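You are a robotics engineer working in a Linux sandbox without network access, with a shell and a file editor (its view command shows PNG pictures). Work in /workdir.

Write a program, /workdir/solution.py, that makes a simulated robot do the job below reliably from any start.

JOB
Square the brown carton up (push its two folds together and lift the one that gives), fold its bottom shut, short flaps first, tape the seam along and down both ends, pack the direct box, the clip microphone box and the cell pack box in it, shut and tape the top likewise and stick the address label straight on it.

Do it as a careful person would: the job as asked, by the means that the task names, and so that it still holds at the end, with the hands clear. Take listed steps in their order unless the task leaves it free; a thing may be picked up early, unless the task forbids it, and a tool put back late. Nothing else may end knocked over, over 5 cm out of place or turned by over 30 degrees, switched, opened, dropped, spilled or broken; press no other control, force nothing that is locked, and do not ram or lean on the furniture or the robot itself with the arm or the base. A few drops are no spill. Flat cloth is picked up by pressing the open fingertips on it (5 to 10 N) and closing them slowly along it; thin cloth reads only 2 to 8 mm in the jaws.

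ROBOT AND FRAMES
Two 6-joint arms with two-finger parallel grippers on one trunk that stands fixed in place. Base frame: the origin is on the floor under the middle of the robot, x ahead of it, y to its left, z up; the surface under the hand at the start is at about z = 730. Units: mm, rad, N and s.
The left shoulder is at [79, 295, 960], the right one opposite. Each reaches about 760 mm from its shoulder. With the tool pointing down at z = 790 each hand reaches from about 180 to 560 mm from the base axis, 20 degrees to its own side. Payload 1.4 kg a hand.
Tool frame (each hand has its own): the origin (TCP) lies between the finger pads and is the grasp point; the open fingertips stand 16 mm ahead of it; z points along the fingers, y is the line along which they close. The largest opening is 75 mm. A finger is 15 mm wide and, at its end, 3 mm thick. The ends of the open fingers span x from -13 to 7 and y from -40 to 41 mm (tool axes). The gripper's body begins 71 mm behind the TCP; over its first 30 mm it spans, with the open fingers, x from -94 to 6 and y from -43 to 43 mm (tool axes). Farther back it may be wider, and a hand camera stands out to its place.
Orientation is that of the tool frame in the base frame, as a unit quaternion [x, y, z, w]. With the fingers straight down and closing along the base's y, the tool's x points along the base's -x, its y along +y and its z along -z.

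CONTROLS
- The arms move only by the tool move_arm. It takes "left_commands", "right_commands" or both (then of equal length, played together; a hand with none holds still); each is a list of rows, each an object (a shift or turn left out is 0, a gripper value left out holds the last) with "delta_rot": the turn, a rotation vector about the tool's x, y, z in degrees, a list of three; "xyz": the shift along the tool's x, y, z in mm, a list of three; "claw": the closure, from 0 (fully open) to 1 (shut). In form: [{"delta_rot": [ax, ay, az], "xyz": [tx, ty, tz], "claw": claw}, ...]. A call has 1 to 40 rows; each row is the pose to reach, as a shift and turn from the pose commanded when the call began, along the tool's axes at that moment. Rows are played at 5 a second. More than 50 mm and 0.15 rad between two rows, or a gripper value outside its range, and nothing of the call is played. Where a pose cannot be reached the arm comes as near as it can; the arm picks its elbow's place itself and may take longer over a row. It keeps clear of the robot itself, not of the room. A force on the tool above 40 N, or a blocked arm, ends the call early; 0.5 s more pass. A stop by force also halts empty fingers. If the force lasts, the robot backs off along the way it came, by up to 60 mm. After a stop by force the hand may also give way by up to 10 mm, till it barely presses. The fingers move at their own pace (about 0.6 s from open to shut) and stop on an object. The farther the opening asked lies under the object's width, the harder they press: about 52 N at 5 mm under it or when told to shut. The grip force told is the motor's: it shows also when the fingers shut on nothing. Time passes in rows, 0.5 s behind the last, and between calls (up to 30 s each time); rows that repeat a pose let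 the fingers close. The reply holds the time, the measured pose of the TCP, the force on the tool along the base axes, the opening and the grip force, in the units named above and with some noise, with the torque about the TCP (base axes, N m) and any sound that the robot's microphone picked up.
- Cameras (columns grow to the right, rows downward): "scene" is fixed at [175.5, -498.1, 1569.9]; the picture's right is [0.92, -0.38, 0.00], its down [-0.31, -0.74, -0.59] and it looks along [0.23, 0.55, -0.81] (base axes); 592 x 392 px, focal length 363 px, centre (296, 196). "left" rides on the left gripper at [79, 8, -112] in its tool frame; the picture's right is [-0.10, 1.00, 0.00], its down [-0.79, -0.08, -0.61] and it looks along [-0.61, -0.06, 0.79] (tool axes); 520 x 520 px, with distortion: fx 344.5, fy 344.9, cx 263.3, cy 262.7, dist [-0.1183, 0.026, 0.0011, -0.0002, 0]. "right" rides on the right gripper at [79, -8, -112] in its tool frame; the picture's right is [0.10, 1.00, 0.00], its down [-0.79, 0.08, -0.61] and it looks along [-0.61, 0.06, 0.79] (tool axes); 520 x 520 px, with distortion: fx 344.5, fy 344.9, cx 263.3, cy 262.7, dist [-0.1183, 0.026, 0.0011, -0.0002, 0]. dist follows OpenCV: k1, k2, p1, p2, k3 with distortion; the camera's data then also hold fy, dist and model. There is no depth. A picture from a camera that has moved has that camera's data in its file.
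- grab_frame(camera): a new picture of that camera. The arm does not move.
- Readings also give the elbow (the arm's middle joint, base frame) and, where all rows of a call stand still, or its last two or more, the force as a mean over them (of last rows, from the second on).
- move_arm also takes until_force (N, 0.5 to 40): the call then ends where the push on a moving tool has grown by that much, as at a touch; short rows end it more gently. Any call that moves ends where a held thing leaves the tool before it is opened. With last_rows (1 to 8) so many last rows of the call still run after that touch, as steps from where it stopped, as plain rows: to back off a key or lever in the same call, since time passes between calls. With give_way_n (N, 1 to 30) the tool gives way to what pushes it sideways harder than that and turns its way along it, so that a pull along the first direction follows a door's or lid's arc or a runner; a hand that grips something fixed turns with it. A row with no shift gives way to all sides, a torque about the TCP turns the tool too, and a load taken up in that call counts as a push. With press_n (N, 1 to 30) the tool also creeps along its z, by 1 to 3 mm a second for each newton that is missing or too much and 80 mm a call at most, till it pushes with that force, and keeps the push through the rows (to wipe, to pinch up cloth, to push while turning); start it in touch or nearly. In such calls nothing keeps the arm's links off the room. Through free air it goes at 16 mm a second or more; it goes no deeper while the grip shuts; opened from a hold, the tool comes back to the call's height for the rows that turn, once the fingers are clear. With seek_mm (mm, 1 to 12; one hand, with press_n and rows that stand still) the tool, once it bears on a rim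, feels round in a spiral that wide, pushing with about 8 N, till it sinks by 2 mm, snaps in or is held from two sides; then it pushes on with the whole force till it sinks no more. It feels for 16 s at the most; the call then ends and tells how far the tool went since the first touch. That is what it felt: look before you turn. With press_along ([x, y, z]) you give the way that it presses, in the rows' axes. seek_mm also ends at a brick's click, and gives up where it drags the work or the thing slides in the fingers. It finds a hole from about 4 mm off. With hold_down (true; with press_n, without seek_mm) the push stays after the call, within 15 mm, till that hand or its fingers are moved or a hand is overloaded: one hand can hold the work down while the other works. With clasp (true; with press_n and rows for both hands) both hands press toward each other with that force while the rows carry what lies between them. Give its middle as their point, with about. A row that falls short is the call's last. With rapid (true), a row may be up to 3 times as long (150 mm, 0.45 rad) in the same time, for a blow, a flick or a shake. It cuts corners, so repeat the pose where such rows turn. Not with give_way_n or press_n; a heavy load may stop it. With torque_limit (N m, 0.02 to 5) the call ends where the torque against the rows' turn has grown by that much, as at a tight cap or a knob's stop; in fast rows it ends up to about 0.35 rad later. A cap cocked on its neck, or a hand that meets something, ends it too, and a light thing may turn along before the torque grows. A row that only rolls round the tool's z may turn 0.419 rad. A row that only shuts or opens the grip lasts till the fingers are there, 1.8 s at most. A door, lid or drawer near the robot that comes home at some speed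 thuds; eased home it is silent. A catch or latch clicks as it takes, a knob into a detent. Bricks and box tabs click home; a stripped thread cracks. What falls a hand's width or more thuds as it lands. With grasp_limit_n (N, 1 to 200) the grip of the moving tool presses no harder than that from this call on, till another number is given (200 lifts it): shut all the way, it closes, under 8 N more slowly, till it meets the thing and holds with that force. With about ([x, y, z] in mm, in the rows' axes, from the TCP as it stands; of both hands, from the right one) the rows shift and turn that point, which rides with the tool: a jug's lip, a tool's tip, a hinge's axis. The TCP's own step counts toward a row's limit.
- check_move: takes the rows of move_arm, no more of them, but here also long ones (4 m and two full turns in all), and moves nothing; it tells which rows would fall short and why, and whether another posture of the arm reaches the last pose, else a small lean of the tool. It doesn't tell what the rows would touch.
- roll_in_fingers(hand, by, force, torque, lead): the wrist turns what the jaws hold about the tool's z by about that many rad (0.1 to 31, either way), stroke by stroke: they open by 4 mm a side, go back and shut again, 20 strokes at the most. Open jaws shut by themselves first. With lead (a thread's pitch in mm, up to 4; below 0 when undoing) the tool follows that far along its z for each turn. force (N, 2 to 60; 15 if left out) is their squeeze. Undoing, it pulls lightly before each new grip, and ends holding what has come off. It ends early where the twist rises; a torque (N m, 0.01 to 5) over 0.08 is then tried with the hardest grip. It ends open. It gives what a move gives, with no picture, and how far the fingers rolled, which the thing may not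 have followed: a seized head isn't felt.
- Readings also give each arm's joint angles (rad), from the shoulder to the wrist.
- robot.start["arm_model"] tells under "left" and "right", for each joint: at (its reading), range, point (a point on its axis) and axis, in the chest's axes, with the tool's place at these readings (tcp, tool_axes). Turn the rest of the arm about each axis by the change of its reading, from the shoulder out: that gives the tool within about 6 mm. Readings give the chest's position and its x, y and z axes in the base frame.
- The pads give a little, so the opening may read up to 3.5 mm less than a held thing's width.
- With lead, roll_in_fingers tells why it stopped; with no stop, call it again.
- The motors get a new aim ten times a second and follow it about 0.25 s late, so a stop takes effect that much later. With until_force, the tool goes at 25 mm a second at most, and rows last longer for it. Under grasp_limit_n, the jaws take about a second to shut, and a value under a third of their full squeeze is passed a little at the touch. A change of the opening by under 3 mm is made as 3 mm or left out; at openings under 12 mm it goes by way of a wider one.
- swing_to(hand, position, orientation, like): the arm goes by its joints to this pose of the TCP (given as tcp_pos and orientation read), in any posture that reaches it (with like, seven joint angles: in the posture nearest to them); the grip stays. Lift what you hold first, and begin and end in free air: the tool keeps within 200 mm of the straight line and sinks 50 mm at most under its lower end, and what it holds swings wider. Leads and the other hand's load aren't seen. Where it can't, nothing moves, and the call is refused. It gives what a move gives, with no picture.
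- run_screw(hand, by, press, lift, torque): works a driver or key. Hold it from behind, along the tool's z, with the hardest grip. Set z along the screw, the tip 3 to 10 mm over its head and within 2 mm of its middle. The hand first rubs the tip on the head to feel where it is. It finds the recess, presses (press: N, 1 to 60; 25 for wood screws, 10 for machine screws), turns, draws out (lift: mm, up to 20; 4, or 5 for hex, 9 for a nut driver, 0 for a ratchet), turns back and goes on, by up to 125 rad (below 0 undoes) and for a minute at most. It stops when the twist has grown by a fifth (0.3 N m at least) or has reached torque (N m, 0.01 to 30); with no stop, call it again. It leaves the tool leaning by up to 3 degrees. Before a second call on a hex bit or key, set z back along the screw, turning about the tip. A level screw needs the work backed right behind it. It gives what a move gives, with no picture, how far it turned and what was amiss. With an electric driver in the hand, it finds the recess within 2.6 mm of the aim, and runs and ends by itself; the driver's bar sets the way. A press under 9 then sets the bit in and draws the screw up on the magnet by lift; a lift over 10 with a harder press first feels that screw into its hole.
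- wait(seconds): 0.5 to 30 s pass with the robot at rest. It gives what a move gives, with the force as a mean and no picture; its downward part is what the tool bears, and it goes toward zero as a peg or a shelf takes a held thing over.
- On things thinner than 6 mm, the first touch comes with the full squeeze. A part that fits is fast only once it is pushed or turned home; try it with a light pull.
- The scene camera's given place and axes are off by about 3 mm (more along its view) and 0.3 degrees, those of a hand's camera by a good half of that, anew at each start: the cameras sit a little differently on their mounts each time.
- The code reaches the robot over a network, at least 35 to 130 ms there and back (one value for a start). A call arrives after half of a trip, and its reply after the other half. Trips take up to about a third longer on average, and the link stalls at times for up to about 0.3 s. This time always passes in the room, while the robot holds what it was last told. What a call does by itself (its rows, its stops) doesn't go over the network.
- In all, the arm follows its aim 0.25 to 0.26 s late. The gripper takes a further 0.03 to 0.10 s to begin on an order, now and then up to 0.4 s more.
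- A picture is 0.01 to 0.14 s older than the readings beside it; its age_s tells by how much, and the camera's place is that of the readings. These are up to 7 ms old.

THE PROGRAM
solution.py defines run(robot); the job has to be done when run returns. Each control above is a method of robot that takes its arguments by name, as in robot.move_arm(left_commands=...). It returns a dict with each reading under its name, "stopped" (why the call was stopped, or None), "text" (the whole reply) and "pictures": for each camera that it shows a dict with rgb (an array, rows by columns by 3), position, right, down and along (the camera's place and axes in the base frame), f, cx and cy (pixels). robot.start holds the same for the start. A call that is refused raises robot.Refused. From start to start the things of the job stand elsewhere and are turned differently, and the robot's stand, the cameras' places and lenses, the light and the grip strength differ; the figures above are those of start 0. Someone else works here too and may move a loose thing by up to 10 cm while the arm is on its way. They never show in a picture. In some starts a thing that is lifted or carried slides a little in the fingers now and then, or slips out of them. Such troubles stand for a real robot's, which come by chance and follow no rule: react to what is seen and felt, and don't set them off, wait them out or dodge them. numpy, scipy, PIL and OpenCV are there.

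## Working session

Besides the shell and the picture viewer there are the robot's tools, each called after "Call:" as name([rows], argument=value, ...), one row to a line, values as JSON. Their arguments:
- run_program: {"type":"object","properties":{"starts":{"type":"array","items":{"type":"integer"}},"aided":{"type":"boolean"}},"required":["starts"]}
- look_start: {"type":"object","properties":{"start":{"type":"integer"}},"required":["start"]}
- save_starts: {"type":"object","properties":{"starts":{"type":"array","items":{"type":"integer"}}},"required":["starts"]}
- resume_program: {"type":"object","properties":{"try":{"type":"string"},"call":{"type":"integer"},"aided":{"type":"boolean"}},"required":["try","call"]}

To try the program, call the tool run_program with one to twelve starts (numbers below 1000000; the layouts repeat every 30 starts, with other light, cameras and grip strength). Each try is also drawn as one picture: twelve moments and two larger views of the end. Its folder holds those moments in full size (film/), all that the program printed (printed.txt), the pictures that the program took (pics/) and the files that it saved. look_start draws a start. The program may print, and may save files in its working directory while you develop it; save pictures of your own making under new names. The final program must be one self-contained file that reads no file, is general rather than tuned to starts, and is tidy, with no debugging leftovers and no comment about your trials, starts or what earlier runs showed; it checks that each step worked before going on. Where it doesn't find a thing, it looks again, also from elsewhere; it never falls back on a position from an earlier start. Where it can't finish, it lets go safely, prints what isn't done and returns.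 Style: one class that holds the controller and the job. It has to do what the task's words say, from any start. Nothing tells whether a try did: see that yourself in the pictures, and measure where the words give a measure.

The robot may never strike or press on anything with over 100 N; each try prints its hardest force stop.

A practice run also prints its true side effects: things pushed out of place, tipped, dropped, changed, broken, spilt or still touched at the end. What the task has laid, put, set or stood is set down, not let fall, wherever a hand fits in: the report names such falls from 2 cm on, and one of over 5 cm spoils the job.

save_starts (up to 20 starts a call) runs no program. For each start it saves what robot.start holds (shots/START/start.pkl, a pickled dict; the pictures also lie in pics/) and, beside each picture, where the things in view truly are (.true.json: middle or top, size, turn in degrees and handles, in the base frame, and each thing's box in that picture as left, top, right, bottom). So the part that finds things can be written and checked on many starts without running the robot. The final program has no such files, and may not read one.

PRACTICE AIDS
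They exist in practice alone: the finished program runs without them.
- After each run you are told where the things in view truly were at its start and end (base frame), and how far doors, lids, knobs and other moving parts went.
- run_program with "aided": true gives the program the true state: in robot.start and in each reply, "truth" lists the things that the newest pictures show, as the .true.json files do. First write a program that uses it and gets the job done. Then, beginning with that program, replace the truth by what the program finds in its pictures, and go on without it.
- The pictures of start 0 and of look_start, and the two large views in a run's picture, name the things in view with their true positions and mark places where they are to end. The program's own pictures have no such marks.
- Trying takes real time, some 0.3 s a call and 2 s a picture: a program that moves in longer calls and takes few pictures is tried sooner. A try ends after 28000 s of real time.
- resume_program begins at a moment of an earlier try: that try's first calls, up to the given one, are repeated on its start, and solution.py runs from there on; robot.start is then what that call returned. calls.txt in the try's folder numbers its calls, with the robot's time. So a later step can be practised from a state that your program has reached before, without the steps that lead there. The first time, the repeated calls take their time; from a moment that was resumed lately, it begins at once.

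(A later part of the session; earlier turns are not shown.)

View /workdir/view/a.png

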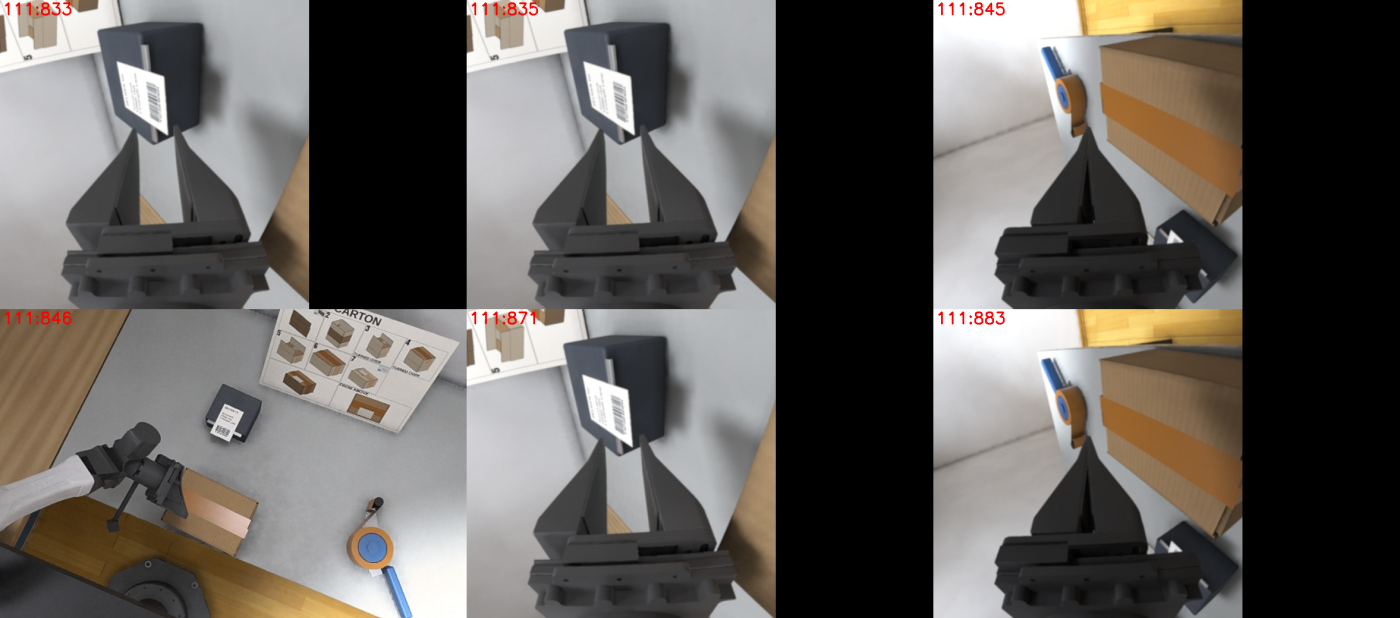

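```bash
cd /workdir; cat src/c_vision.py
```

```text
    # --------------------------------------------------------------------------------------------- seeing

    def picture(self, camera):
        return self.view_of(camera, self.robot.grab_frame(camera=camera)['pictures'][camera])

    def view_of(self, camera, shot):
        """A picture without distortion, balanced on the grey of the table, and all that tells where it was taken."""
        rgb, f, c = shot['rgb'], vec(shot['f'], shot.get('fy', shot['f'])), vec(shot['cx'], shot['cy'])
        if 'dist' in shot:
            rgb = cv2.undistort(rgb, np.array([[f[0], 0, c[0]], [0, f[1], c[1]], [0, 0, 1]]), vec(*shot['dist']))
        given = vec(*shot['position']), np.array([shot['right'], shot['down'], shot['along']]).T
        view = SimpleNamespace(camera=camera, f=f, c=c, given=given, tints={}, hidden=np.zeros(rgb.shape[:2], np.uint8),
                               joints={hand: self.joints(hand) for hand in HANDS},
                               widths={hand: self.reply[hand + '_width'] for hand in HANDS})
        self.place_camera(view)
        self.mask_robot(view)
        rgb = cv2.GaussianBlur(rgb.astype(np.float32), (0, 0), 0.6)
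        rows, columns = np.nonzero(view.hidden[::4, ::4] == 0)
        rays = np.c_[(4 * np.c_[columns, rows] - c) / f, np.ones(len(rows))] @ view.R.T
        ground = view.p + rays * (view.p[2] - TABLE) / np.maximum(-rays[:, 2:], 1e-3)
        pixels = rgb[4 * rows, 4 * columns] + 1
        weight = np.where((np.abs(ground[:, :2] - (450, -100)) < (220, 520)).all(1), 1, 0.05) * (pixels.min(1) > 55)
        grey = np.ones(3)
        for limit in (0.25, 0.15, 0.08):
            neutral = weight * ((pixels / grey).min(1) > (1 - limit) * (pixels / grey).max(1)) + 1e-9
            grey = np.average(pixels, 0, neutral)
        view.hsv = cv2.cvtColor((rgb / grey).astype(np.float32), cv2.COLOR_RGB2HSV)
        return view

    def place_camera(self, view):
        error, pose = self.error[view.camera][-6:], view.given
        if view.camera in HANDS:
            q = view.joints[view.camera]
            pose = compose(self.forward(view.camera, q)[1:], compose(invert(chain(view.camera, q)[2:]), pose))
        view.p, view.R = compose(pose, (error[3:], turn(error[:3])))

    def mask_robot(self, view):
        view.hidden[:] = 0
        for hand in HANDS:
            q, half = view.joints[hand], view.widths[hand] / 2
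            balls = self.balls(hand, q, 2 * half, load=None)
            _, p, R = self.forward(hand, q)
            for side in (-1, 1):
                finger = [(x, side * y, z) for xs, ys, z in (((7, -10), (half - 1, half + 5), 17),
                                                             ((7, -94), (half - 1, half + 40), -62))
                          for x in xs for y in ys]
                paint(view.hidden, view, p + np.array(finger) @ R.T)
            if hand == view.camera:
                view.hidden[int(view.c[1] + 0.3 * view.f[1]):] = 1
                balls = balls[:9]
            depth = (balls[:, :3] - view.p) @ view.R[:, 2]
            for ball, distance in zip(balls[depth > 30], depth[depth > 30]):
                centre = project(view, ball[:3])
                if np.abs(centre - view.c).max() < 900:
                    radius = (ball[3] + 8) * view.f[0] / distance * np.linalg.norm(ball[:3] - view.p) / distance
                    cv2.circle(view.hidden, tuple(int(v) for v in centre), int(radius), 1, -1)
        view.hidden[:] = cv2.dilate(view.hidden, np.ones((7, 7), np.uint8))

    def evidence(self, view, thing, colour):
        """A colour of a thing in a picture; NaN where the robot or a nearer thing is in the way."""
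        hidden = np.zeros_like(view.hidden)
        distance = np.linalg.norm(thing.p - view.p)
        for other in self.things.values():
            for piece in parts_of(other, hidden=True) if other.name != thing.name else []:
                points = corners(piece)
                nearer = np.linalg.norm(piece.centre - view.p) < distance and points[:, 2].max() > thing.p[2]
                if nearer or thing.name == 'table':
                    paint(hidden, view, points)
        hidden = cv2.dilate(hidden, np.ones((3, 3), np.uint8)) | view.hidden
        return np.where(hidden, np.nan, tint(view, colour)).astype(np.float32)

    def search(self, thing, views, low, high, yaws, step):
        """Puts a thing on the table where the pictures best show it, within a range of x, y and added yaw."""
        pieces, is_gun = parts_of(thing), thing.name == 'gun'
        pivot = pieces[0].centre if is_gun else thing.p
        spacing = np.sqrt(sum(np.prod(np.sort(2 * piece.half)[1:]) for piece in pieces) / 70)
        inside = np.vstack([lattice(piece, spacing, 4) for piece in pieces]) - pivot
        hull = cv2.convexHull(inside[:, :2].astype(np.float32))[:, 0]
        rim = np.vstack([np.linspace(a, b, 2 + int(np.linalg.norm(a - b) / spacing))[1:]
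                         + unit(b - a)[::-1] * (1, -1) * (10 + step) for a, b in zip(hull, np.roll(hull, -1, 0))])
        rim = np.c_[rim, np.full(len(rim), TABLE - pivot[2])]
        shares = cache(lambda colour: [self.evidence(view, thing, colour) for view in views])

        def share(probes, yaw, shown, hidden, colour=thing.colour):
            """For each place, the colour's share among the probes and some more that show it and that do not."""
            points, count = places[:, None] + probes @ rz(yaw).T, shown + hidden
            for view, image in zip(views, shares(colour)):
                values = sample(image, project(view, points))
                shown, count = shown + np.nansum(values, 1), count + np.isfinite(values).sum(1)
            return shown / count

        places = np.array([(x, y, pivot[2]) for x in np.arange(low[0], high[0] + 1, step)
                           for y in np.arange(low[1], high[1] + 1, step)])
        taken = self.obstacles(('table', 'leaflet', thing.name))
        free = gaps(np.c_[places, np.full(len(places), 12)][:, None], taken) > 0
        places = places[free] if free.any() and thing.name in BOXES else places
        rough = share(GUN_HUB, 0, 0, 3, 'blue') if is_gun else share(inside[::len(inside) // 12 + 1], 0, 0, 3)
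        places = places[np.argsort(-rough)[:500]]
        scores = np.array([share(inside, yaw, 0, 0.15 * len(inside)) - 0.6 * share(rim, yaw, 1, 2) for yaw in yaws])
        if is_gun:
            handle = lattice(pieces[1], 15, 10) - pivot
            scores += np.array([share(handle, yaw, 0, 5, 'blue') - 0.4 for yaw in yaws])
        yaw, place = np.unravel_index(scores.argmax(), scores.shape)
        thing.p, thing.R = compose((places[place], rz(yaws[yaw])), (thing.p - pivot, thing.R))
        return scores.max()

    def stand(self, thing):
        """Lowers or lifts a thing onto the table."""
        thing.p = thing.p + (TABLE - points_of(thing)[:, 2].min()) * UP

    def fit(self, things, views, reaches, bend=None, calibrate=False, spread=(40, 40, 0, 0, 0, 15)):
        """Moves things till their outlines lie on the edges in the pictures, which are sought within each reach.

        spread tells how far a thing may shift and turn: along the base's axes, or those of the tool that holds it.
        bend tells the same of the carton's angles. With calibrate the errors of arms and cameras are fitted too.
        Each thing is told the share of its visible outline that matches, and the doubt that is left of its pose.
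        """
        before = [copy.copy(thing) for thing in things]
        bend = np.zeros(9) if bend is None else np.asarray(bend, float)
        spreads = [np.r_[spread, bend if thing.shape is not None else []] for thing in things]
        spreads += [ARM_SPREAD, ARM_SPREAD, SCENE_SPREAD] if calibrate else []
        cuts, sigma = np.cumsum([len(s) for s in spreads])[:-1], np.concatenate(spreads)
        x, free = np.zeros(len(sigma)), np.flatnonzero(sigma)
        if calibrate:
            x[cuts[-3]:] = np.concatenate([self.error[camera] for camera in HANDS + ('scene',)]) / sigma[cuts[-3]:]

        def adopt(values):
            values = np.split(values * sigma, cuts)
            for thing, old, change in zip(things, before, values):
                axes = self.pose(thing.holder)[1] if thing.holder else np.eye(3)
                thing.p, thing.R = old.p + axes @ change[:3], turn(axes @ np.radians(change[3:6])) @ old.R
                if thing.shape is not None:
                    thing.shape = old.shape + change[6:]
                    self.stand(thing)
            if calibrate:
                self.error = dict(zip(HANDS + ('scene',), values[-3:]))
                for view in views:
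                    self.place_camera(view)

        def misses(values):
            adopt(values)
            points = [points_of(thing) for thing in things]
            return np.concatenate([np.zeros(0)] + [
                ((project(view, points[k][a] * (1 - share) + points[k][b] * share) - target) * normal).sum(1)
                for k, view, a, b, share, target, normal in matches])

        for reach in reaches:
            matches, visible = [], np.zeros(len(things))
            for (k, thing), view in itertools.product(enumerate(things), views):
                a, b, share, pixel, normal = outline(view, thing, 4 if view.camera == 'scene' else 8)
                if len(a):
                    colour = self.evidence(view, thing, thing.colour)
                    both_sides = sample(colour, pixel - 2 * normal) + sample(colour, pixel + 2 * normal)
                    visible[k] += np.isfinite(both_sides).sum()
                    zoom = np.clip(view.f[0] / np.linalg.norm(thing.p - view.p), 1, 2.5)
                    offset = edge_offsets(colour, contrast(view, thing.colour), pixel, normal,
                                          int(reach * zoom) if view.camera in HANDS else max(3, reach // 3))
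                    target, good = pixel + offset[:, None] * normal, np.isfinite(offset)
                    matches.append((k, view, a[good], b[good], share[good], target[good], normal[good] / zoom))
            miss = misses(x)
            slope = np.array([misses(x + 0.01 * np.eye(len(x))[i]) - miss for i in free]).T / 0.01
            change = np.zeros(len(free))
            for scale in np.geomspace(reach / 1.5, max(0.8, reach / 8), 8):
                weighted = slope.T / (1 + ((miss + slope @ change) / scale) ** 2) ** 2 / max(2, reach / 3) ** 2
                information = weighted @ slope + np.eye(len(free))
                change = -np.linalg.solve(information, weighted @ miss + x[free])
            x[free] += change
            miss = misses(x)
        owner = np.concatenate([np.zeros(0)] + [np.full(len(match[2]), match[0]) for match in matches])
        doubt = np.zeros(len(x))
        doubt[free] = np.sqrt(np.diag(np.linalg.inv(information))) * sigma[free]
        for k, (thing, own) in enumerate(zip(things, np.split(doubt, cuts))):
            thing.match = (np.abs(miss[owner == k]) < (3 if thing.holder else 2)).sum() / (visible[k] + 3)
            thing.doubt = np.linalg.norm(own[:6])
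            if thing.holder:
                thing.grip = compose(invert(self.pose(thing.holder)), (thing.p, thing.R))

    def fit_best(self, thing, views, starts, **options):
        """Fits a thing from each of some poses, and keeps the fit that matches best."""
        fits = []
        for p, R in starts:
            fits.append(copy.copy(thing))
            fits[-1].p, fits[-1].R = p, R
            self.fit(fits[-1:], views, (18, 9, 4), **options)
        vars(thing).update(vars(max(fits, key=lambda fitted: fitted.match)))

    def slot_side(self, views):
        """Above 0 if the flat carton's upper flaps part on the side where they should."""
        carton, darkness = self.things['carton'], np.zeros(2)
        for view, (k, x) in itertools.product(views, enumerate((30, -30))):
            strip = np.array([[(x + dx, 6, z) for dx in range(-12, 13, 2)] for z in (-110, -90, -70, 70, 90, 110)])
            value = self.shown(view, view.hsv[..., 2], carton.p + strip @ carton.R.T)
            darkness[k] += np.nansum(np.maximum(0.85 - value.min(1) / np.median(value, 1), 0))
        return darkness[0] - darkness[1]

    def recognise(self, views):
        """Finds all things in the survey's pictures, and with them the errors of the arms and cameras."""
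        scene = [view for view in views if view.camera == 'scene']
        carton = new_thing('carton', 'brown', [], 0, np.r_[2.0, np.zeros(8)])
        carton.R = ON_ITS_FRONT
        self.stand(carton)
        wanted = [(carton, 180, 10, 15), (new_thing('gun', 'gun', GUN, 29, extra=GUN_NOSE), 360, 5, 10)]
        wanted += [(new_thing(name, colour, [part((0, 0, 0), size / 2)], size[2] / 2), 180, 15, 8)
                   for name, (colour, size) in BOXES.items()]

        def find(thing, period, turn_step, step, pictures, least):
            if self.search(thing, pictures, (200, -750), (900, 480), np.arange(0, period, turn_step), step) > least:
                self.things[thing.name] = thing

        self.things, self.unseen = {}, []
        for entry in wanted:
            find(*entry, scene, 0.45)
        if 'carton' not in self.things:
            find(*wanted[0], views, 0)
        self.fit(list(self.things.values()), scene, (24, 12, 6))
        self.fit(list(self.things.values()), views, (48, 36, 24, 12), calibrate=True, spread=(5, 5, 0, 0, 0, 3))
        for view in views:
            self.mask_robot(view)
        for entry in wanted:
            thing = entry[0]
            if thing.name not in self.things or thing.match < 0.55 or thing.name == 'gun':
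                find(*entry, views, 0.2)
            if thing.name in BOXES:
                self.fit_best(thing, views, [(thing.p, rz(yaw) @ thing.R) for yaw in (0, 90)])
        if self.slot_side(views) < 0:
            carton.R = rz(180) @ carton.R
        self.fit(list(self.things.values()), views, (12, 6, 4, 3), calibrate=True)
        self.find_fittings(views)

    def find_feeder(self, views, low, high):
        """Finds the feeder where it was or within a range of x and y, and the side on which the label leaves it."""
        feeder = self.things.setdefault('feeder', new_thing('feeder', 'dark', FEEDER, 37.5, extra=FEEDER_LIP))
        former = feeder.p, feeder.R
        self.search(feeder, views, low, high, np.arange(0, 90, 10), 12)
        self.fit_best(feeder, views, [former] + [(feeder.p, rz(yaw) @ feeder.R) for yaw in range(0, 180, 10)])
        sides = [rz(yaw) @ feeder.R for yaw in range(0, 360, 90)]
        feeder.R = max(sides, key=lambda R: self.label_brightness(views, R))
        self.fit([feeder], views, (9, 6, 4))

    def find_fittings(self, views):
        """Finds the feeder, the leaflet and the table's near left corner."""
        self.find_feeder(views, (250, -600), (950, 500))
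        leaflet = new_thing('leaflet', 'print', LEAFLET, 133, extra=LEAFLET_STAND)
        self.search(leaflet, views, (600, -600), (1050, 200), np.arange(-32, 33, 8), 25)
        self.search(leaflet, views, leaflet.p - 30, leaflet.p + 30, np.arange(-6, 7, 2), 6)
        self.things['leaflet'] = leaflet
        self.table = new_thing('table', 'pale', [part((250, -450, 0), (250, 450, 0.1))], 0)
        self.search(self.table, views, (100, 200), (450, 750), np.arange(-24, 25, 4), 20)
        self.fit([self.table], views, (36, 18, 9, 4))
        self.unseen = [part(self.table.p + self.table.R @ vec(780, 0, 0), (100, 1500, 900), self.table.R)]

    def shown(self, view, image, points):
        """The values that an image made from a picture has at some points; NaN where the robot is in the way."""
        return sample(np.where(view.hidden, np.nan, image).astype(np.float32), project(view, points))

    def label_brightness(self, views, R):
        """How bright the place is where the label lies on a feeder that has these axes; 0 if it is hidden."""
        points = self.things['feeder'].p + lattice(part(LABEL_ON_FEEDER + (0, 5, 0), (20, 21, 0)), 6) @ R.T
        values = np.concatenate([self.shown(view, view.hsv[..., 2], points) for view in views])
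        return np.nanmedian(values) if np.isfinite(values).sum() > 15 else 0

    def mount(self, hand):
        """Pose of a hand's camera in its tool frame."""
        shot = self.robot.start['pictures'][hand]
        axes = np.array([shot['right'], shot['down'], shot['along']]).T
        return compose(invert(chain(hand, self.joints(hand))[2:]), (vec(*shot['position']), axes))

    def viewpoints(self, hand, target, near, far, count=600):
        """Free postures from which a hand's camera sees a point beside its fingers."""
        place, axes = self.mounts[hand]
        heading, pitch, lean, roll, distance = self.random.uniform(
            (-35, -10, -35, -90, near), (35, 85, 35, 90, far), (count, 5)).T
        R = rz(bearing(target - SHOULDER[hand]) + heading) @ ry(-pitch) @ rx(lean) @ rz(roll) @ DOWN
        ray = R @ axes @ unit(vec(0, -0.36, 1))
        q = self.inverse(hand, (target - ray * distance[:, None] - R @ place, R))
        q = q[(slack(q) > 8) & (ray[:, 2] < -0.45)]
        return q[(self.clearance(hand, q) > 28) & (self.apart(hand, q) > 70)] if len(q) else q

    def survey_views(self):
        """Pictures of the whole table from postures that differ as much as possible."""
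        targets = {'left': [(400, 350), (600, 200), (400, 150), (620, 0), (450, 0), (350, -100), (500, -150),
                            (400, -200), (450, -80)],
                   'right': [(420, -520), (520, -450), (680, -300), (400, -350), (330, -220), (520, -220),
                             (420, -150), (660, -80), (450, -30)]}
        self.rest(*HANDS)
        views = [self.picture('scene')]
        for hand in HANDS:
            used = [self.aim[hand]]
            for x, y in targets[hand]:
                q = self.viewpoints(hand, vec(x, y, TABLE), 280, 450)
                if len(q):
                    novelty = np.linalg.norm((q[:, None] - used) * vec(0.3, 1, 1, 1, 1.5, 0.6), axis=-1).min(1)
                    used.append(q[novelty.argmax()])
                    self.travel(hand, used[-1], hold=3)
                    views.append(self.picture(hand))
            views.append(self.picture('scene'))
            self.rest(hand)
        return views

    def survey(self):
        """Looks the table over, once more if a thing is missing."""
        views = []
        for _ in range(2):
            views += self.survey_views()
            self.recognise(views)
            missing = [name for name in ('carton', 'gun', 'feeder', *BOXES)
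                       if name not in self.things or self.things[name].match < 0.35]
            if not missing:
                return
        raise RuntimeError('not found: ' + ', '.join(missing))

    def cameras_on(self, thing):
        """The cameras that have a thing before them."""
        cameras = ['scene']
        for hand in HANDS:
            place, axes = compose(self.pose(hand), self.mounts[hand])
            local = (points_of(thing) - place) @ axes
            if ((np.abs(local[:, :2]).max(1) < 0.75 * local[:, 2]) & (local[:, 1] < 0.25 * local[:, 2])).mean() > 0.2:
                cameras.append(hand)
        return cameras

    def place(self, thing, views, bend=None, around=130, doubt=3.5):
        """Fits a thing where it was or, failing that, around there; leaves it as it was if it isn't seen well."""
        old = copy.copy(thing)
        if bend is None and thing.shape is not None and thing.shape[SHEAR] > 20:
            bend = [2.5] + [1.5] * 8
        self.fit([thing], views, (18, 9, 4), bend)
        if thing.match < 0.6:
            near = copy.copy(thing)
            vars(thing).update(vars(old))
            span = 180 if thing.name == 'gun' else 90 if around > 200 or thing.name in BOXES else 40
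            self.search(thing, views, old.p - around, old.p + around, np.arange(-span, span + 1, 8), 9)
            yaws = (0, 90) if thing.name in BOXES else (0,)
            self.fit_best(thing, views, [(thing.p, rz(yaw) @ thing.R) for yaw in yaws], bend=bend)
            if thing.match < near.match + 0.1:
                vars(thing).update(vars(near))
        if thing.match > 0.42 and thing.doubt < doubt:
            return True
        vars(thing).update(vars(old))
        return False

    def glance(self, name, bend=None):
        """Looks for a thing without moving; tells whether it was seen."""
        thing = self.things[name]
        return self.place(thing, [self.picture(camera) for camera in self.cameras_on(thing)], bend)

    def close_view(self, hand, target):
        """A picture of a point by a hand's camera, from the nearest posture that has it in view; or none."""
        q = self.viewpoints(hand, target, 230, 420)
        if not len(q) or self.load(hand):
            return []
        self.travel(hand, q[np.linalg.norm(q - self.aim[hand], axis=1).argmin()], hold=3)
        return [self.picture(hand)]

    def views_around(self, target):
        """Pictures of a point by both hands, and by the scene camera with the arms out of the way."""
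        views = []
        for hand in HANDS:
            views += self.close_view(hand, target)
            self.rest(hand)
        return views + [self.picture('scene')]

    def seek(self, name, bend=None):
        """Finds a thing in pictures from several places, near where it was and then farther around."""
        thing = self.things[name]
        for around in (130, 400):
            if self.place(thing, self.views_around(thing.p), bend, around):
                return thing
        raise RuntimeError(f'the {name} is not to be seen')

    def look(self, name, bend=None):
        """Finds where a thing is now, if possible without moving."""
        return self.things[name] if self.glance(name, bend) else self.seek(name, bend)

    def review(self):
        """Checks in a picture of the scene whether things have been moved."""
        views = [self.picture('scene')]
        for name, thing in self.things.items():
            if name not in ('leaflet', *self.packed) and not thing.holder:
                old = copy.copy(thing)
                seen = self.place(thing, views, doubt=10) and thing.match > 0.55
                if not seen or np.linalg.norm(points_of(thing) - points_of(old), axis=1).mean() < 12:
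                    vars(thing).update(vars(old))

    def best_guess(self, guesses, views, bend=None, least=0.5):
        """Seeks each guess at how a thing lies and gives the index of the best; the first one counts more."""
        worth = [guess.match if self.place(guess, views, bend, 260) else 0 for guess in guesses]
        worth[0] *= 1.15
        if max(worth) < least:
            raise RuntimeError(f'the {guesses[0].name} is not to be seen')
        return np.argmax(worth)

    def find_carton(self):
        """Finds the carton after a mishap, in which it may have tipped over or sprung open or shut."""
        carton, (c, Y) = self.things['carton'], self.frame()
        if self.glance('carton') and carton.match > 0.75:
            return
        ways = [(self.turns, carton.shape)]
        if self.turns == LYING:
            ways += [(LYING, np.r_[shear, np.zeros(8)]) for shear in (2, 25, 55, 90)]
        if carton.shape[SHEAR] > 75 and not self.packed:
            ways += [(turns, carton.shape) for turns in (self.turns - 1, self.turns + 1) if LYING <= turns <= UPRIGHT]
        guesses = [self.posed_carton(turns, c, Y, shape) for turns, shape in ways]
        best = self.best_guess(guesses, self.views_around(c), [8] + [6] * 8)
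        self.turns, self.things['carton'] = ways[best][0], guesses[best]

    def find_fallen(self, name):
        """Finds a thing that has left the hand; a box may lie on another side now, aslant, or in the carton."""
        thing = self.things[name]
        guesses = [copy.copy(thing)]
        if name in BOXES:
            half = thing.parts[0].half[[0, 2, 1]]
            guesses.append(new_thing(name, thing.colour, [part((0, 0, 0), half)], half[2]))
            guesses[1].p, guesses[1].R = level(thing.p, guesses[1].p[2]), thing.R
            if self.turns == UPRIGHT and self.in_carton(name):
                self.packed.append(name)
                self.jumbled = True
                thing.p = self.things['carton'].p - 30 * UP
                return
        views = self.views_around(thing.p)
        thing = self.things[name] = guesses[self.best_guess(guesses, views, least=0.4)]
        aslant = copy.copy(thing)
        self.fit([aslant], views, (12, 9, 6, 4), spread=(10, 10, 6, 8, 8, 8))
        if aslant.match > thing.match + 0.08:
            self.things[name] = aslant

    def approach(self, name, poses, width, bend=None):
        """Takes the hands to poses by a thing, and again if it then shows that the thing is gone or has been moved."""
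        for tried in range(4):
            before = points_of(self.things[name])
            self.gather(poses(), width)
            if not self.glance(name, bend) and not tried and not any(map(self.load, HANDS)):
                self.seek(name, bend)
            elif np.abs(points_of(self.things[name]) - before).mean() < 6:
                return
        raise RuntimeError(f'the {name} does not stay in its place')
```

```bash
cd /workdir; cat dev/dbg.py dev/t5.py dev/b.py; cat src/a_poses.py
```

```text
# ================================================================ dev only
import os, sys, pickle, base64, zlib, time, traceback
np.set_printoptions(suppress=True, linewidth=200, precision=1)
if os.path.exists('.link'): sys.stdout = open('log.txt', 'w', buffering=1)
KNOWN = {'stops so far', 'stopped', 'text', 't', 'truth', 'pictures', 'chest position', 'chest axes', 'heard'} | {h + k for h in HANDS for k in ('_tcp_pos', '_orientation', '_contact_force', '_wrist_torque', '_width', '_gripper_force', '_joint angles', '_elbow')}
class Dbg(Packer):
    npic = 0; truth = {}; fresh = {}
    def mount(self, hand): return None if STATE else super().mount(hand)
    def log(self, *a): print(f"[{self.reply['t']:.0f}]", *a)
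    def call(self, control, **a):
        r = super().call(control, **a)
        ex = {k: v for k, v in r.items() if k not in KNOWN and 'joints allow' not in k and 'mean force' not in k}
        if r.get('stopped'): self.log('STOP', str(r['stopped'])[:150], [f.name for f in traceback.extract_stack()[-7:-2]])
        elif ex: self.log('EXTRA', str(ex)[:200], [f.name for f in traceback.extract_stack()[-7:-2]])
        return r
    def picture(self, camera):
        r = self.robot.grab_frame(camera=camera); self.npic += 1
        self.fresh = {t['name']: t for t in r.get('truth', [])}; self.truth = {**self.truth, **self.fresh}
        self.seen = {**(self.seen if getattr(self, 'seen_t', 0) == self.reply['t'] else {}), **self.fresh}; self.seen_t = self.reply['t']
        shot = r['pictures'][camera]
        rec = dict(camera=camera, shot={**shot, 'rgb': cv2.imencode('.png', shot['rgb'])[1]}, reply={k: v for k, v in self.reply.items() if k not in ('pictures', 'truth', 'text')}, truth=self.fresh, error=copy.deepcopy(self.error), things=copy.deepcopy(self.things), where=[f.name for f in traceback.extract_stack()[-6:-1]])
        pickle.dump(rec, open(f'v{self.npic:03d}.pkl', 'wb'))
        v = self.view_of(camera, shot); v.n = self.npic
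        return v
    def carton_truth(self, T):
        a = 90
        for n, f in (('left wall', lambda v: v), ('right wall', lambda v: v), ('back wall', lambda v: 180 - v)):
            if 'brown carton ' + n in T: a = f(T['brown carton ' + n]['now'])
        e = vec(-cos(a), sin(a), 0); O = {'front': vec(0, -2, 0), 'back': vec(0, 2, 0), 'left': 2 * np.cross(e, UP), 'right': -2 * np.cross(e, UP)}
        M = []; Q = []; s = f'a{a:.0f}'
        for w, m in {'left': vec(100, 0, 0), 'right': vec(-100, 0, 0), 'front': -70 * e, 'back': 70 * e}.items():
            t = T.get('brown carton' if w == 'front' else f'brown carton {w} wall')
            if t: M.append(m + O[w]); Q.append(t['centre'])
            for end, sg in (('top', 1), ('bottom', -1)):
                t = T.get(f'brown carton {w} {end} flap')
                if t: M.append(m + O[w] + vec(0, 0, sg * (51 if w in ('front', 'back') else 47))); Q.append(t['pivot'])
        for end in ('bottom', 'top'): s += ' ' + end[0] + '/'.join(f"{T[k]['now']:.0f}" if k in T else '?' for k in [f'brown carton {w} {end} flap' for w in ('left', 'right', 'front', 'back')])
        M = np.array(M); Q = np.array(Q, float)
        if len(M) < 3: return None, None, s
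        R = Rotation.align_vectors(Q - Q.mean(0), M - M.mean(0))[0].as_matrix(); return Q.mean(0) - R @ M.mean(0), R, s
    def versus(self, thing):
        T = self.seen; o = f'{fmt(thing.p)}'
        if thing.name == 'carton':
            p, R, s = self.carton_truth(T); o += f" y{bearing(thing.R[:, 0]) - 90:.0f} s{thing.shape[0]:.0f}"
            if p is not None: o += f" e{fmt(thing.p - p)}{fmt(np.degrees(turn_between(np.eye(3), thing.R @ R.T)))} {s}"
        elif NAMES.get(thing.name, thing.name) in T:
            t = T[NAMES.get(thing.name, thing.name)]; o += f" e{fmt(thing.p - t['centre'])}"
            if not thing.holder: o += f" {wrap(bearing(thing.R[:, 0]) - t['yaw'], 180):.0f} tilt{t.get('tilt')}"
        return o
    def place(self, thing, views, *a, **k):
        old = thing.p; r = super().place(thing, views, *a, **k)
        if VERBOSE or (not r and len(views) > 1) or (r and thing.name == 'carton') or np.linalg.norm(thing.p - old) > 5:
            self.log(' see', thing.name[:6], ','.join(f'{v.camera[0]}{v.n}' for v in views), 'ok' if r else 'NO', f'm{thing.match:.2f} d{thing.doubt:.1f}', self.versus(thing))
        return r
    def check_grip(self, hand):
        t = self.load(hand); old = t.grip; super().check_grip(hand)
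        p, R = compose(t.grip, invert(old)); self.log(' grip', t.name[:6], f'v{self.npic} m{t.match:.2f} d{t.doubt:.1f} by{fmt(t.grip[0] - old[0])} {np.degrees(np.linalg.norm(turn_between(np.eye(3), R))):.0f}deg', self.versus(t))
    def roll(self, *stages):
        for st in stages:
            n = len(self.sounds); super().roll(st)
            if not ROLL: continue
            (c, Y), g = self.frame(), self.things['gun']; T = {t['name']: t for t in self.reply.get('truth', [])}; o = ''
            p, R, s = self.carton_truth(T); t = T.get('blue tape gun')
            if t and p is not None:
                a = unit(np.array(t['centre']) - t['handles'][0]); b = g.R @ unit(vec(93.5, 17.8, 0))
                r = t['centre'] + turn(np.cross(b, a)) @ g.R @ ROLLER; Yt = rz(bearing(R[:, 0]) - 90)
                o = f'true{fmt((r - p) @ Yt - 54 * UP)} C{fmt(p)}y{bearing(Yt[:, 0]):.0f} {s[s.find(" ") + 1:]}'
            self.log('  roll', st[:2], fmt((g.p + g.R @ ROLLER - c) @ Y - 54 * UP), o, ''.join(self.sounds[n:])[:30])
    def in_carton(self, name):
        r = super().in_carton(name); self.log(' in_carton', name, r, self.versus(self.things[name])); return r
    def lagging(self, *a):
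        r = super().lagging(*a); a[0] == 'left' and r < 1 or self.log(f' lag {a[0][0]} {r:.1f}'); return r
    def checkpoint(self, name):
        s = {k: v for k, v in vars(self).items() if k not in ('robot', 'reply', 'truth', 'fresh', 'seen') and not callable(v)}
        pickle.dump(dict(t=self.reply['t'], state=s), open(f'ck_{name}.pkl', 'wb'))
    def attempt(self, name, step):
        names = [n for n, _ in self.steps()] + ['put the tape gun back']
        if name in names:
            k = names.index(name)
            if k < self.first: return True
            if k >= LAST: raise SystemExit
            self.first = k; self.checkpoint(k); self.log('==', k, name, f'cpu{time.process_time():.0f}')
        def run():
            try: step()
            except RuntimeError as e:
                self.log('TROUBLE', e, [f.name for f in traceback.extract_tb(e.__traceback__)[1:]]); self.troubles += 1
                self.picture('scene')
                if self.troubles > TROUBLES: raise SystemExit
                raise
        return super().attempt(name, run)
    first = 0; troubles = 0; seen = {}
NAMES = {'gun': 'blue tape gun', 'feeder': 'label feeder', 'label': 'address label'}
VERBOSE = False; ROLL = False; LAST = 99; TROUBLES = 0
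def fmt(v): return '(' + ' '.join(f'{x:.0f}'.replace('-0', '0') if abs(x) < .5 else f'{x:.0f}' for x in v) + ')'
def traced(name):
    def f(self, *a, **k):
        if name in 'tape tip_by_flap tip_by_clasp pack_box fold_short_flaps fold_long_flaps'.split(): self.checkpoint(f"t{self.reply['t']:.0f}")
        self.log(name, *[x if isinstance(x, str) else fmt(x[0]) for x in a if isinstance(x, str) or (isinstance(x, tuple) and len(x) == 2 and name != 'take')])
        return getattr(Packer, name)(self, *a, **k)
    setattr(Dbg, name, f)
for n in 'drag pick_label lay_label take set_down raise_fold tip_by_flap tip_by_clasp slide fold_short_flaps fold_long_flaps bend_flaps_out tape pack_box lay_tape recover views_around'.split(): traced(n)
def main(robot):
    d = Dbg(robot)
    if STATE: vars(d).update(pickle.loads(zlib.decompress(base64.b64decode(STATE)))['state']); d.troubles = 0; [vars(t).setdefault(k, v) for n, t in d.things.items() for k, v in vars(new_thing(n, t.colour, t.parts, t.p[2] - TABLE)).items()]
    else: pickle.dump(dict(robot.start), open('start.pkl', 'wb'))
    return d
TROUBLES = 12
def run(robot):
    d = main(robot)
    try: d.work()
    except SystemExit: pass
    d.log('end', f'cpu{time.process_time():.0f}', {k: fmt(np.r_[v[0][:2], bearing(v[1][:, 0])]) for k, v in d.stations.items()})
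    t = d.truth.get('address label'); print(t and {k: t.get(k) for k in ('centre', 'yaw', 'tilt', 'foot_top_z')})
#!/usr/bin/env python3
# b.py final | b.py tN [run stage] : builds solution.py
import sys,glob,base64,zlib,pickle
s=''.join(open(f).read() for f in sorted(glob.glob('/workdir/src/*.py')))
if sys.argv[1]!='final':
    s+=open('/workdir/dev/dbg.py').read()
    st='None'
    if len(sys.argv)>2:
        R=glob.glob('/workdir/runs/'+(sys.argv[2] if '_' in sys.argv[2] else f'{int(sys.argv[2]):03d}_*'))[0]; b=open(f'{R}/ck_{sys.argv[3]}.pkl','rb').read(); t=pickle.loads(b)['t']
        n=[int(l.split()[0]) for l in open(R+'/calls.txt') if l.split()[0].isdigit() and abs(float(l.split()[1])-t)<.06 and 'grab' not in l]
        print(R.split('/')[-1],'call',n); st=repr(base64.b64encode(zlib.compress(b)))
    s+=f'\nSTATE={st}\n'+open(f'/workdir/dev/{sys.argv[1]}.py').read()
open('/workdir/solution.py','w').write(s)


# ------------------------------------------------------------------------------------------- tool poses
# c is the carton's middle and Y its heading: x away from the robot, y along the seams to the left.

FOLD_SPOT = {'left': (0, -3, 16), 'right': (0, -30, 16)}
FOLD_LEAN = {'left': -33, 'right': 30}
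FOLD_WIDTH = {'left': 0, 'right': 60}
# The height of each fingertip's edge when it sits in a fold, and when the finger rests on the table.
FOLD_HEIGHT = {'left': 2.3, 'right': 9.5}
FOLD_HEEL = {'left': 2.8, 'right': 1.0}
# How far ahead of its middle and how high the carton is clasped as it lies or stands, and the hands' pitch.
CLASP = {LYING: (0, 848, 10), INVERTED: (-44, 851, 62), LYING_AGAIN: (0, 848, 10), UPRIGHT: (-44, 800, 52)}
CLASP_LEAN = 44
LIFT = 32
LABEL_ASIDE = -36
STANDING = {INVERTED: TABLE + 121, UPRIGHT: TABLE + 53}
# Tool poses on the gun's handle: the one that works with it, and those that may carry it.
GUN_WORK = vec(-42, -18.5, -2), rz(180) @ DOWN
GUN_CARRY = [(GUN_WORK[0], ry(-pitch) @ GUN_WORK[1]) for pitch in (0, 12, -12)]
GUN_CARRY += [(vec(-72, -18.5, -2), ry(-pitch) @ DOWN) for pitch in (0, 10, 20, 30, 40, 50)]
GUN_CARRY += [(vec(-52, -18.5, -2), ry(-pitch) @ GUN_WORK[1]) for pitch in (-24, 24)]
# Where each box goes in the carton, how far from its middle it is gripped, and how the hand leans there.
PACKING = {'direct box': ((-7, -11), 22, 0), 'clip microphone box': ((18, -37), 36, -8),
           'cell pack box': ((16, 60), -12, -9)}


def level(point, height):
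    return vec(point[0], point[1], height)


def at_fold(hand, c, Y, out, height):
    """A leaning fingertip beside a fold of the flat carton."""
    point = level(c, TABLE + height) + Y @ vec(0, SIDE[hand] * (174 + out), 0)
    return tip_at(point, Y @ rx(FOLD_LEAN[hand]) @ DOWN, FOLD_SPOT[hand])


def in_notch(foot, Y, shear, up=0):
    """The right pad's corner in the notch on top of the wall that stands on foot, and that corner's place."""
    point = foot + Y @ vec(0, -140 * cos(shear) - 2, 140 * sin(shear) + up)
    return tip_at(point, Y @ rx(np.interp(shear, (100, 130), (30, 12))) @ DOWN, FOLD_SPOT['right']), point


def hinged_at(c, Y, foot, tipped):
    """The middle of the tube when it is tipped about its far lower edge, which is foot ahead of its middle."""
    return c + Y @ (np.eye(3) - ry(tipped)) @ vec(foot, 0, -74)


def at_fork(c, Y, tipped, pitch, depth, low=0):
    """The right fingers around the upper near flap of the tube, whose edge is depth inside and low under them."""
    R = Y @ ry(90 - pitch) @ rz(25) @ ry(90) @ rz(-90)
    return c + Y @ ry(tipped) @ vec(-121, 0, 72) + R @ vec(0, -low, depth - 16), R


def astride(hand, point, Y, pitch, lean, out):
    """An open hand whose lower pad faces an end wall, level with a point of the carton's middle plane."""
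    s = SIDE[hand]
    return tip_at(point + Y @ vec(0, s * (104 + out), 0), Y @ ry(-pitch) @ rx(-s * lean) @ DOWN, (-1.5, s * 37.5, 16))


def sideways(hand, lean, pitch):
    """Tool axes of a hand that reaches in from its own side with the camera underneath."""
    return ry(-pitch) @ rx(-SIDE[hand] * lean) @ rz(-90 * SIDE[hand]) @ DOWN


def on_short_flap(hand, c, Y, angle, radius=56, out=0):
    """Tool pose, point of touch and way of the push for shut fingers that fold a short flap in."""
    s = SIDE[hand]
    normal = Y @ vec(0, s * cos(angle), sin(angle))
    point = c + Y @ vec(8, s * (102 - radius * sin(angle)), 47 + radius * cos(angle)) + (2 + out) * normal
    R = Y @ sideways(hand, np.interp(angle, (0, 90, 135, 160), (52, 45, 36, 25)), 6)
    return tip_at(point, R, (np.interp(angle, (35, 60), (-9, 6)), 0, 16)), point, -normal


def inside_short_flap(hand, c, Y, angle, radius=55, out=0):
    """The same for the outer pad of a hand that bends a short flap outward."""
    s = SIDE[hand]
    normal = Y @ vec(0, s * cos(angle), -sin(angle))
    point = c + Y @ vec(0, s * (102 + radius * sin(angle)), 47 + radius * cos(angle)) - (2 + out) * normal
    R = Y @ ry(-10) @ rx(-s * np.interp(angle, (0, 70), (8, 45))) @ DOWN
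    return tip_at(point, R, (-1.5, -s * 25, 16)), point, normal


def on_long_flap(hand, c, Y, angle, radius=56, out=0):
    """The same for a long flap: the left hand has the far one, the right hand the near one."""
    s = SIDE[hand]
    normal = Y @ vec(s * cos(angle), 0, sin(angle))
    point = (c + Y @ vec(s * (72 - radius * sin(angle)), 8 + 4 * s, 51 + radius * cos(angle))
             + (2 + out + 5 * cos(angle)) * normal)
    R = Y @ sideways(hand, np.interp(angle, (0, 40), (58, 52)), 8)
    return tip_at(point, R, (6 * sin(angle), 0, 16)), point, -normal


def on_both_flaps(c, Y, angle, up=0):
    """Tool pose, point of touch and opening for the left hand with a finger on each long flap."""
    point = c + Y @ vec(0, 80, 51 + 52 * cos(angle) + 2 * sin(angle) + up)
    return tip_at(point, Y @ sideways('left', 45, 0), (6, 0, 16)), point, 2 * (72 - 52 * sin(angle))


def over_the_gun(c, Y, up, x=8, heading=-80, roll=-48):
    """The left fingertips on the shut flaps, reaching over the gun at the carton's left end."""
    return tip_at(c + Y @ vec(x, 0, 54 + up), Y @ rz(heading) @ ry(-34) @ rz(roll) @ DOWN)


def gun_at(c, Y, place, raised):
    """Pose of the gun with its roller at a place, counted from the middle of the carton's top."""
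    R = Y @ rz(-90) @ rx(90) @ rz(-raised)
    return c + Y @ (place + 54 * UP) - R @ ROLLER, R


def box_grip(thing, yaw, pitch, offset, depth):
    """Tool pose in a box's frame, and the box's width between the pads."""
    half = thing.parts[0].half
    point = rz(yaw) @ vec(-offset, 0, half[2] - depth)
    return tip_at(point, rz(yaw) @ ry(-pitch) @ DOWN), 2 * half[1 if yaw % 180 == 0 else 0]


def opening_for(name, girth):
    return min(WIDEST, girth + (44 if name == 'gun' else 20))


def label_axes(pitch, skew, flip):
    """Axes of a tool that pinches a level label which stretches along -y from it."""
    return rx(-pitch) @ DOWN @ ry(skew) @ rz(180 * flip)


def on_top(point, heading, roll, lean=38):
    """Shut fingertips on a point, leaning so far that the give of the wrist keeps their push light."""
    return tip_at(point, rz(heading) @ ry(-lean) @ rz(roll) @ DOWN, (6, 0, 16))
```

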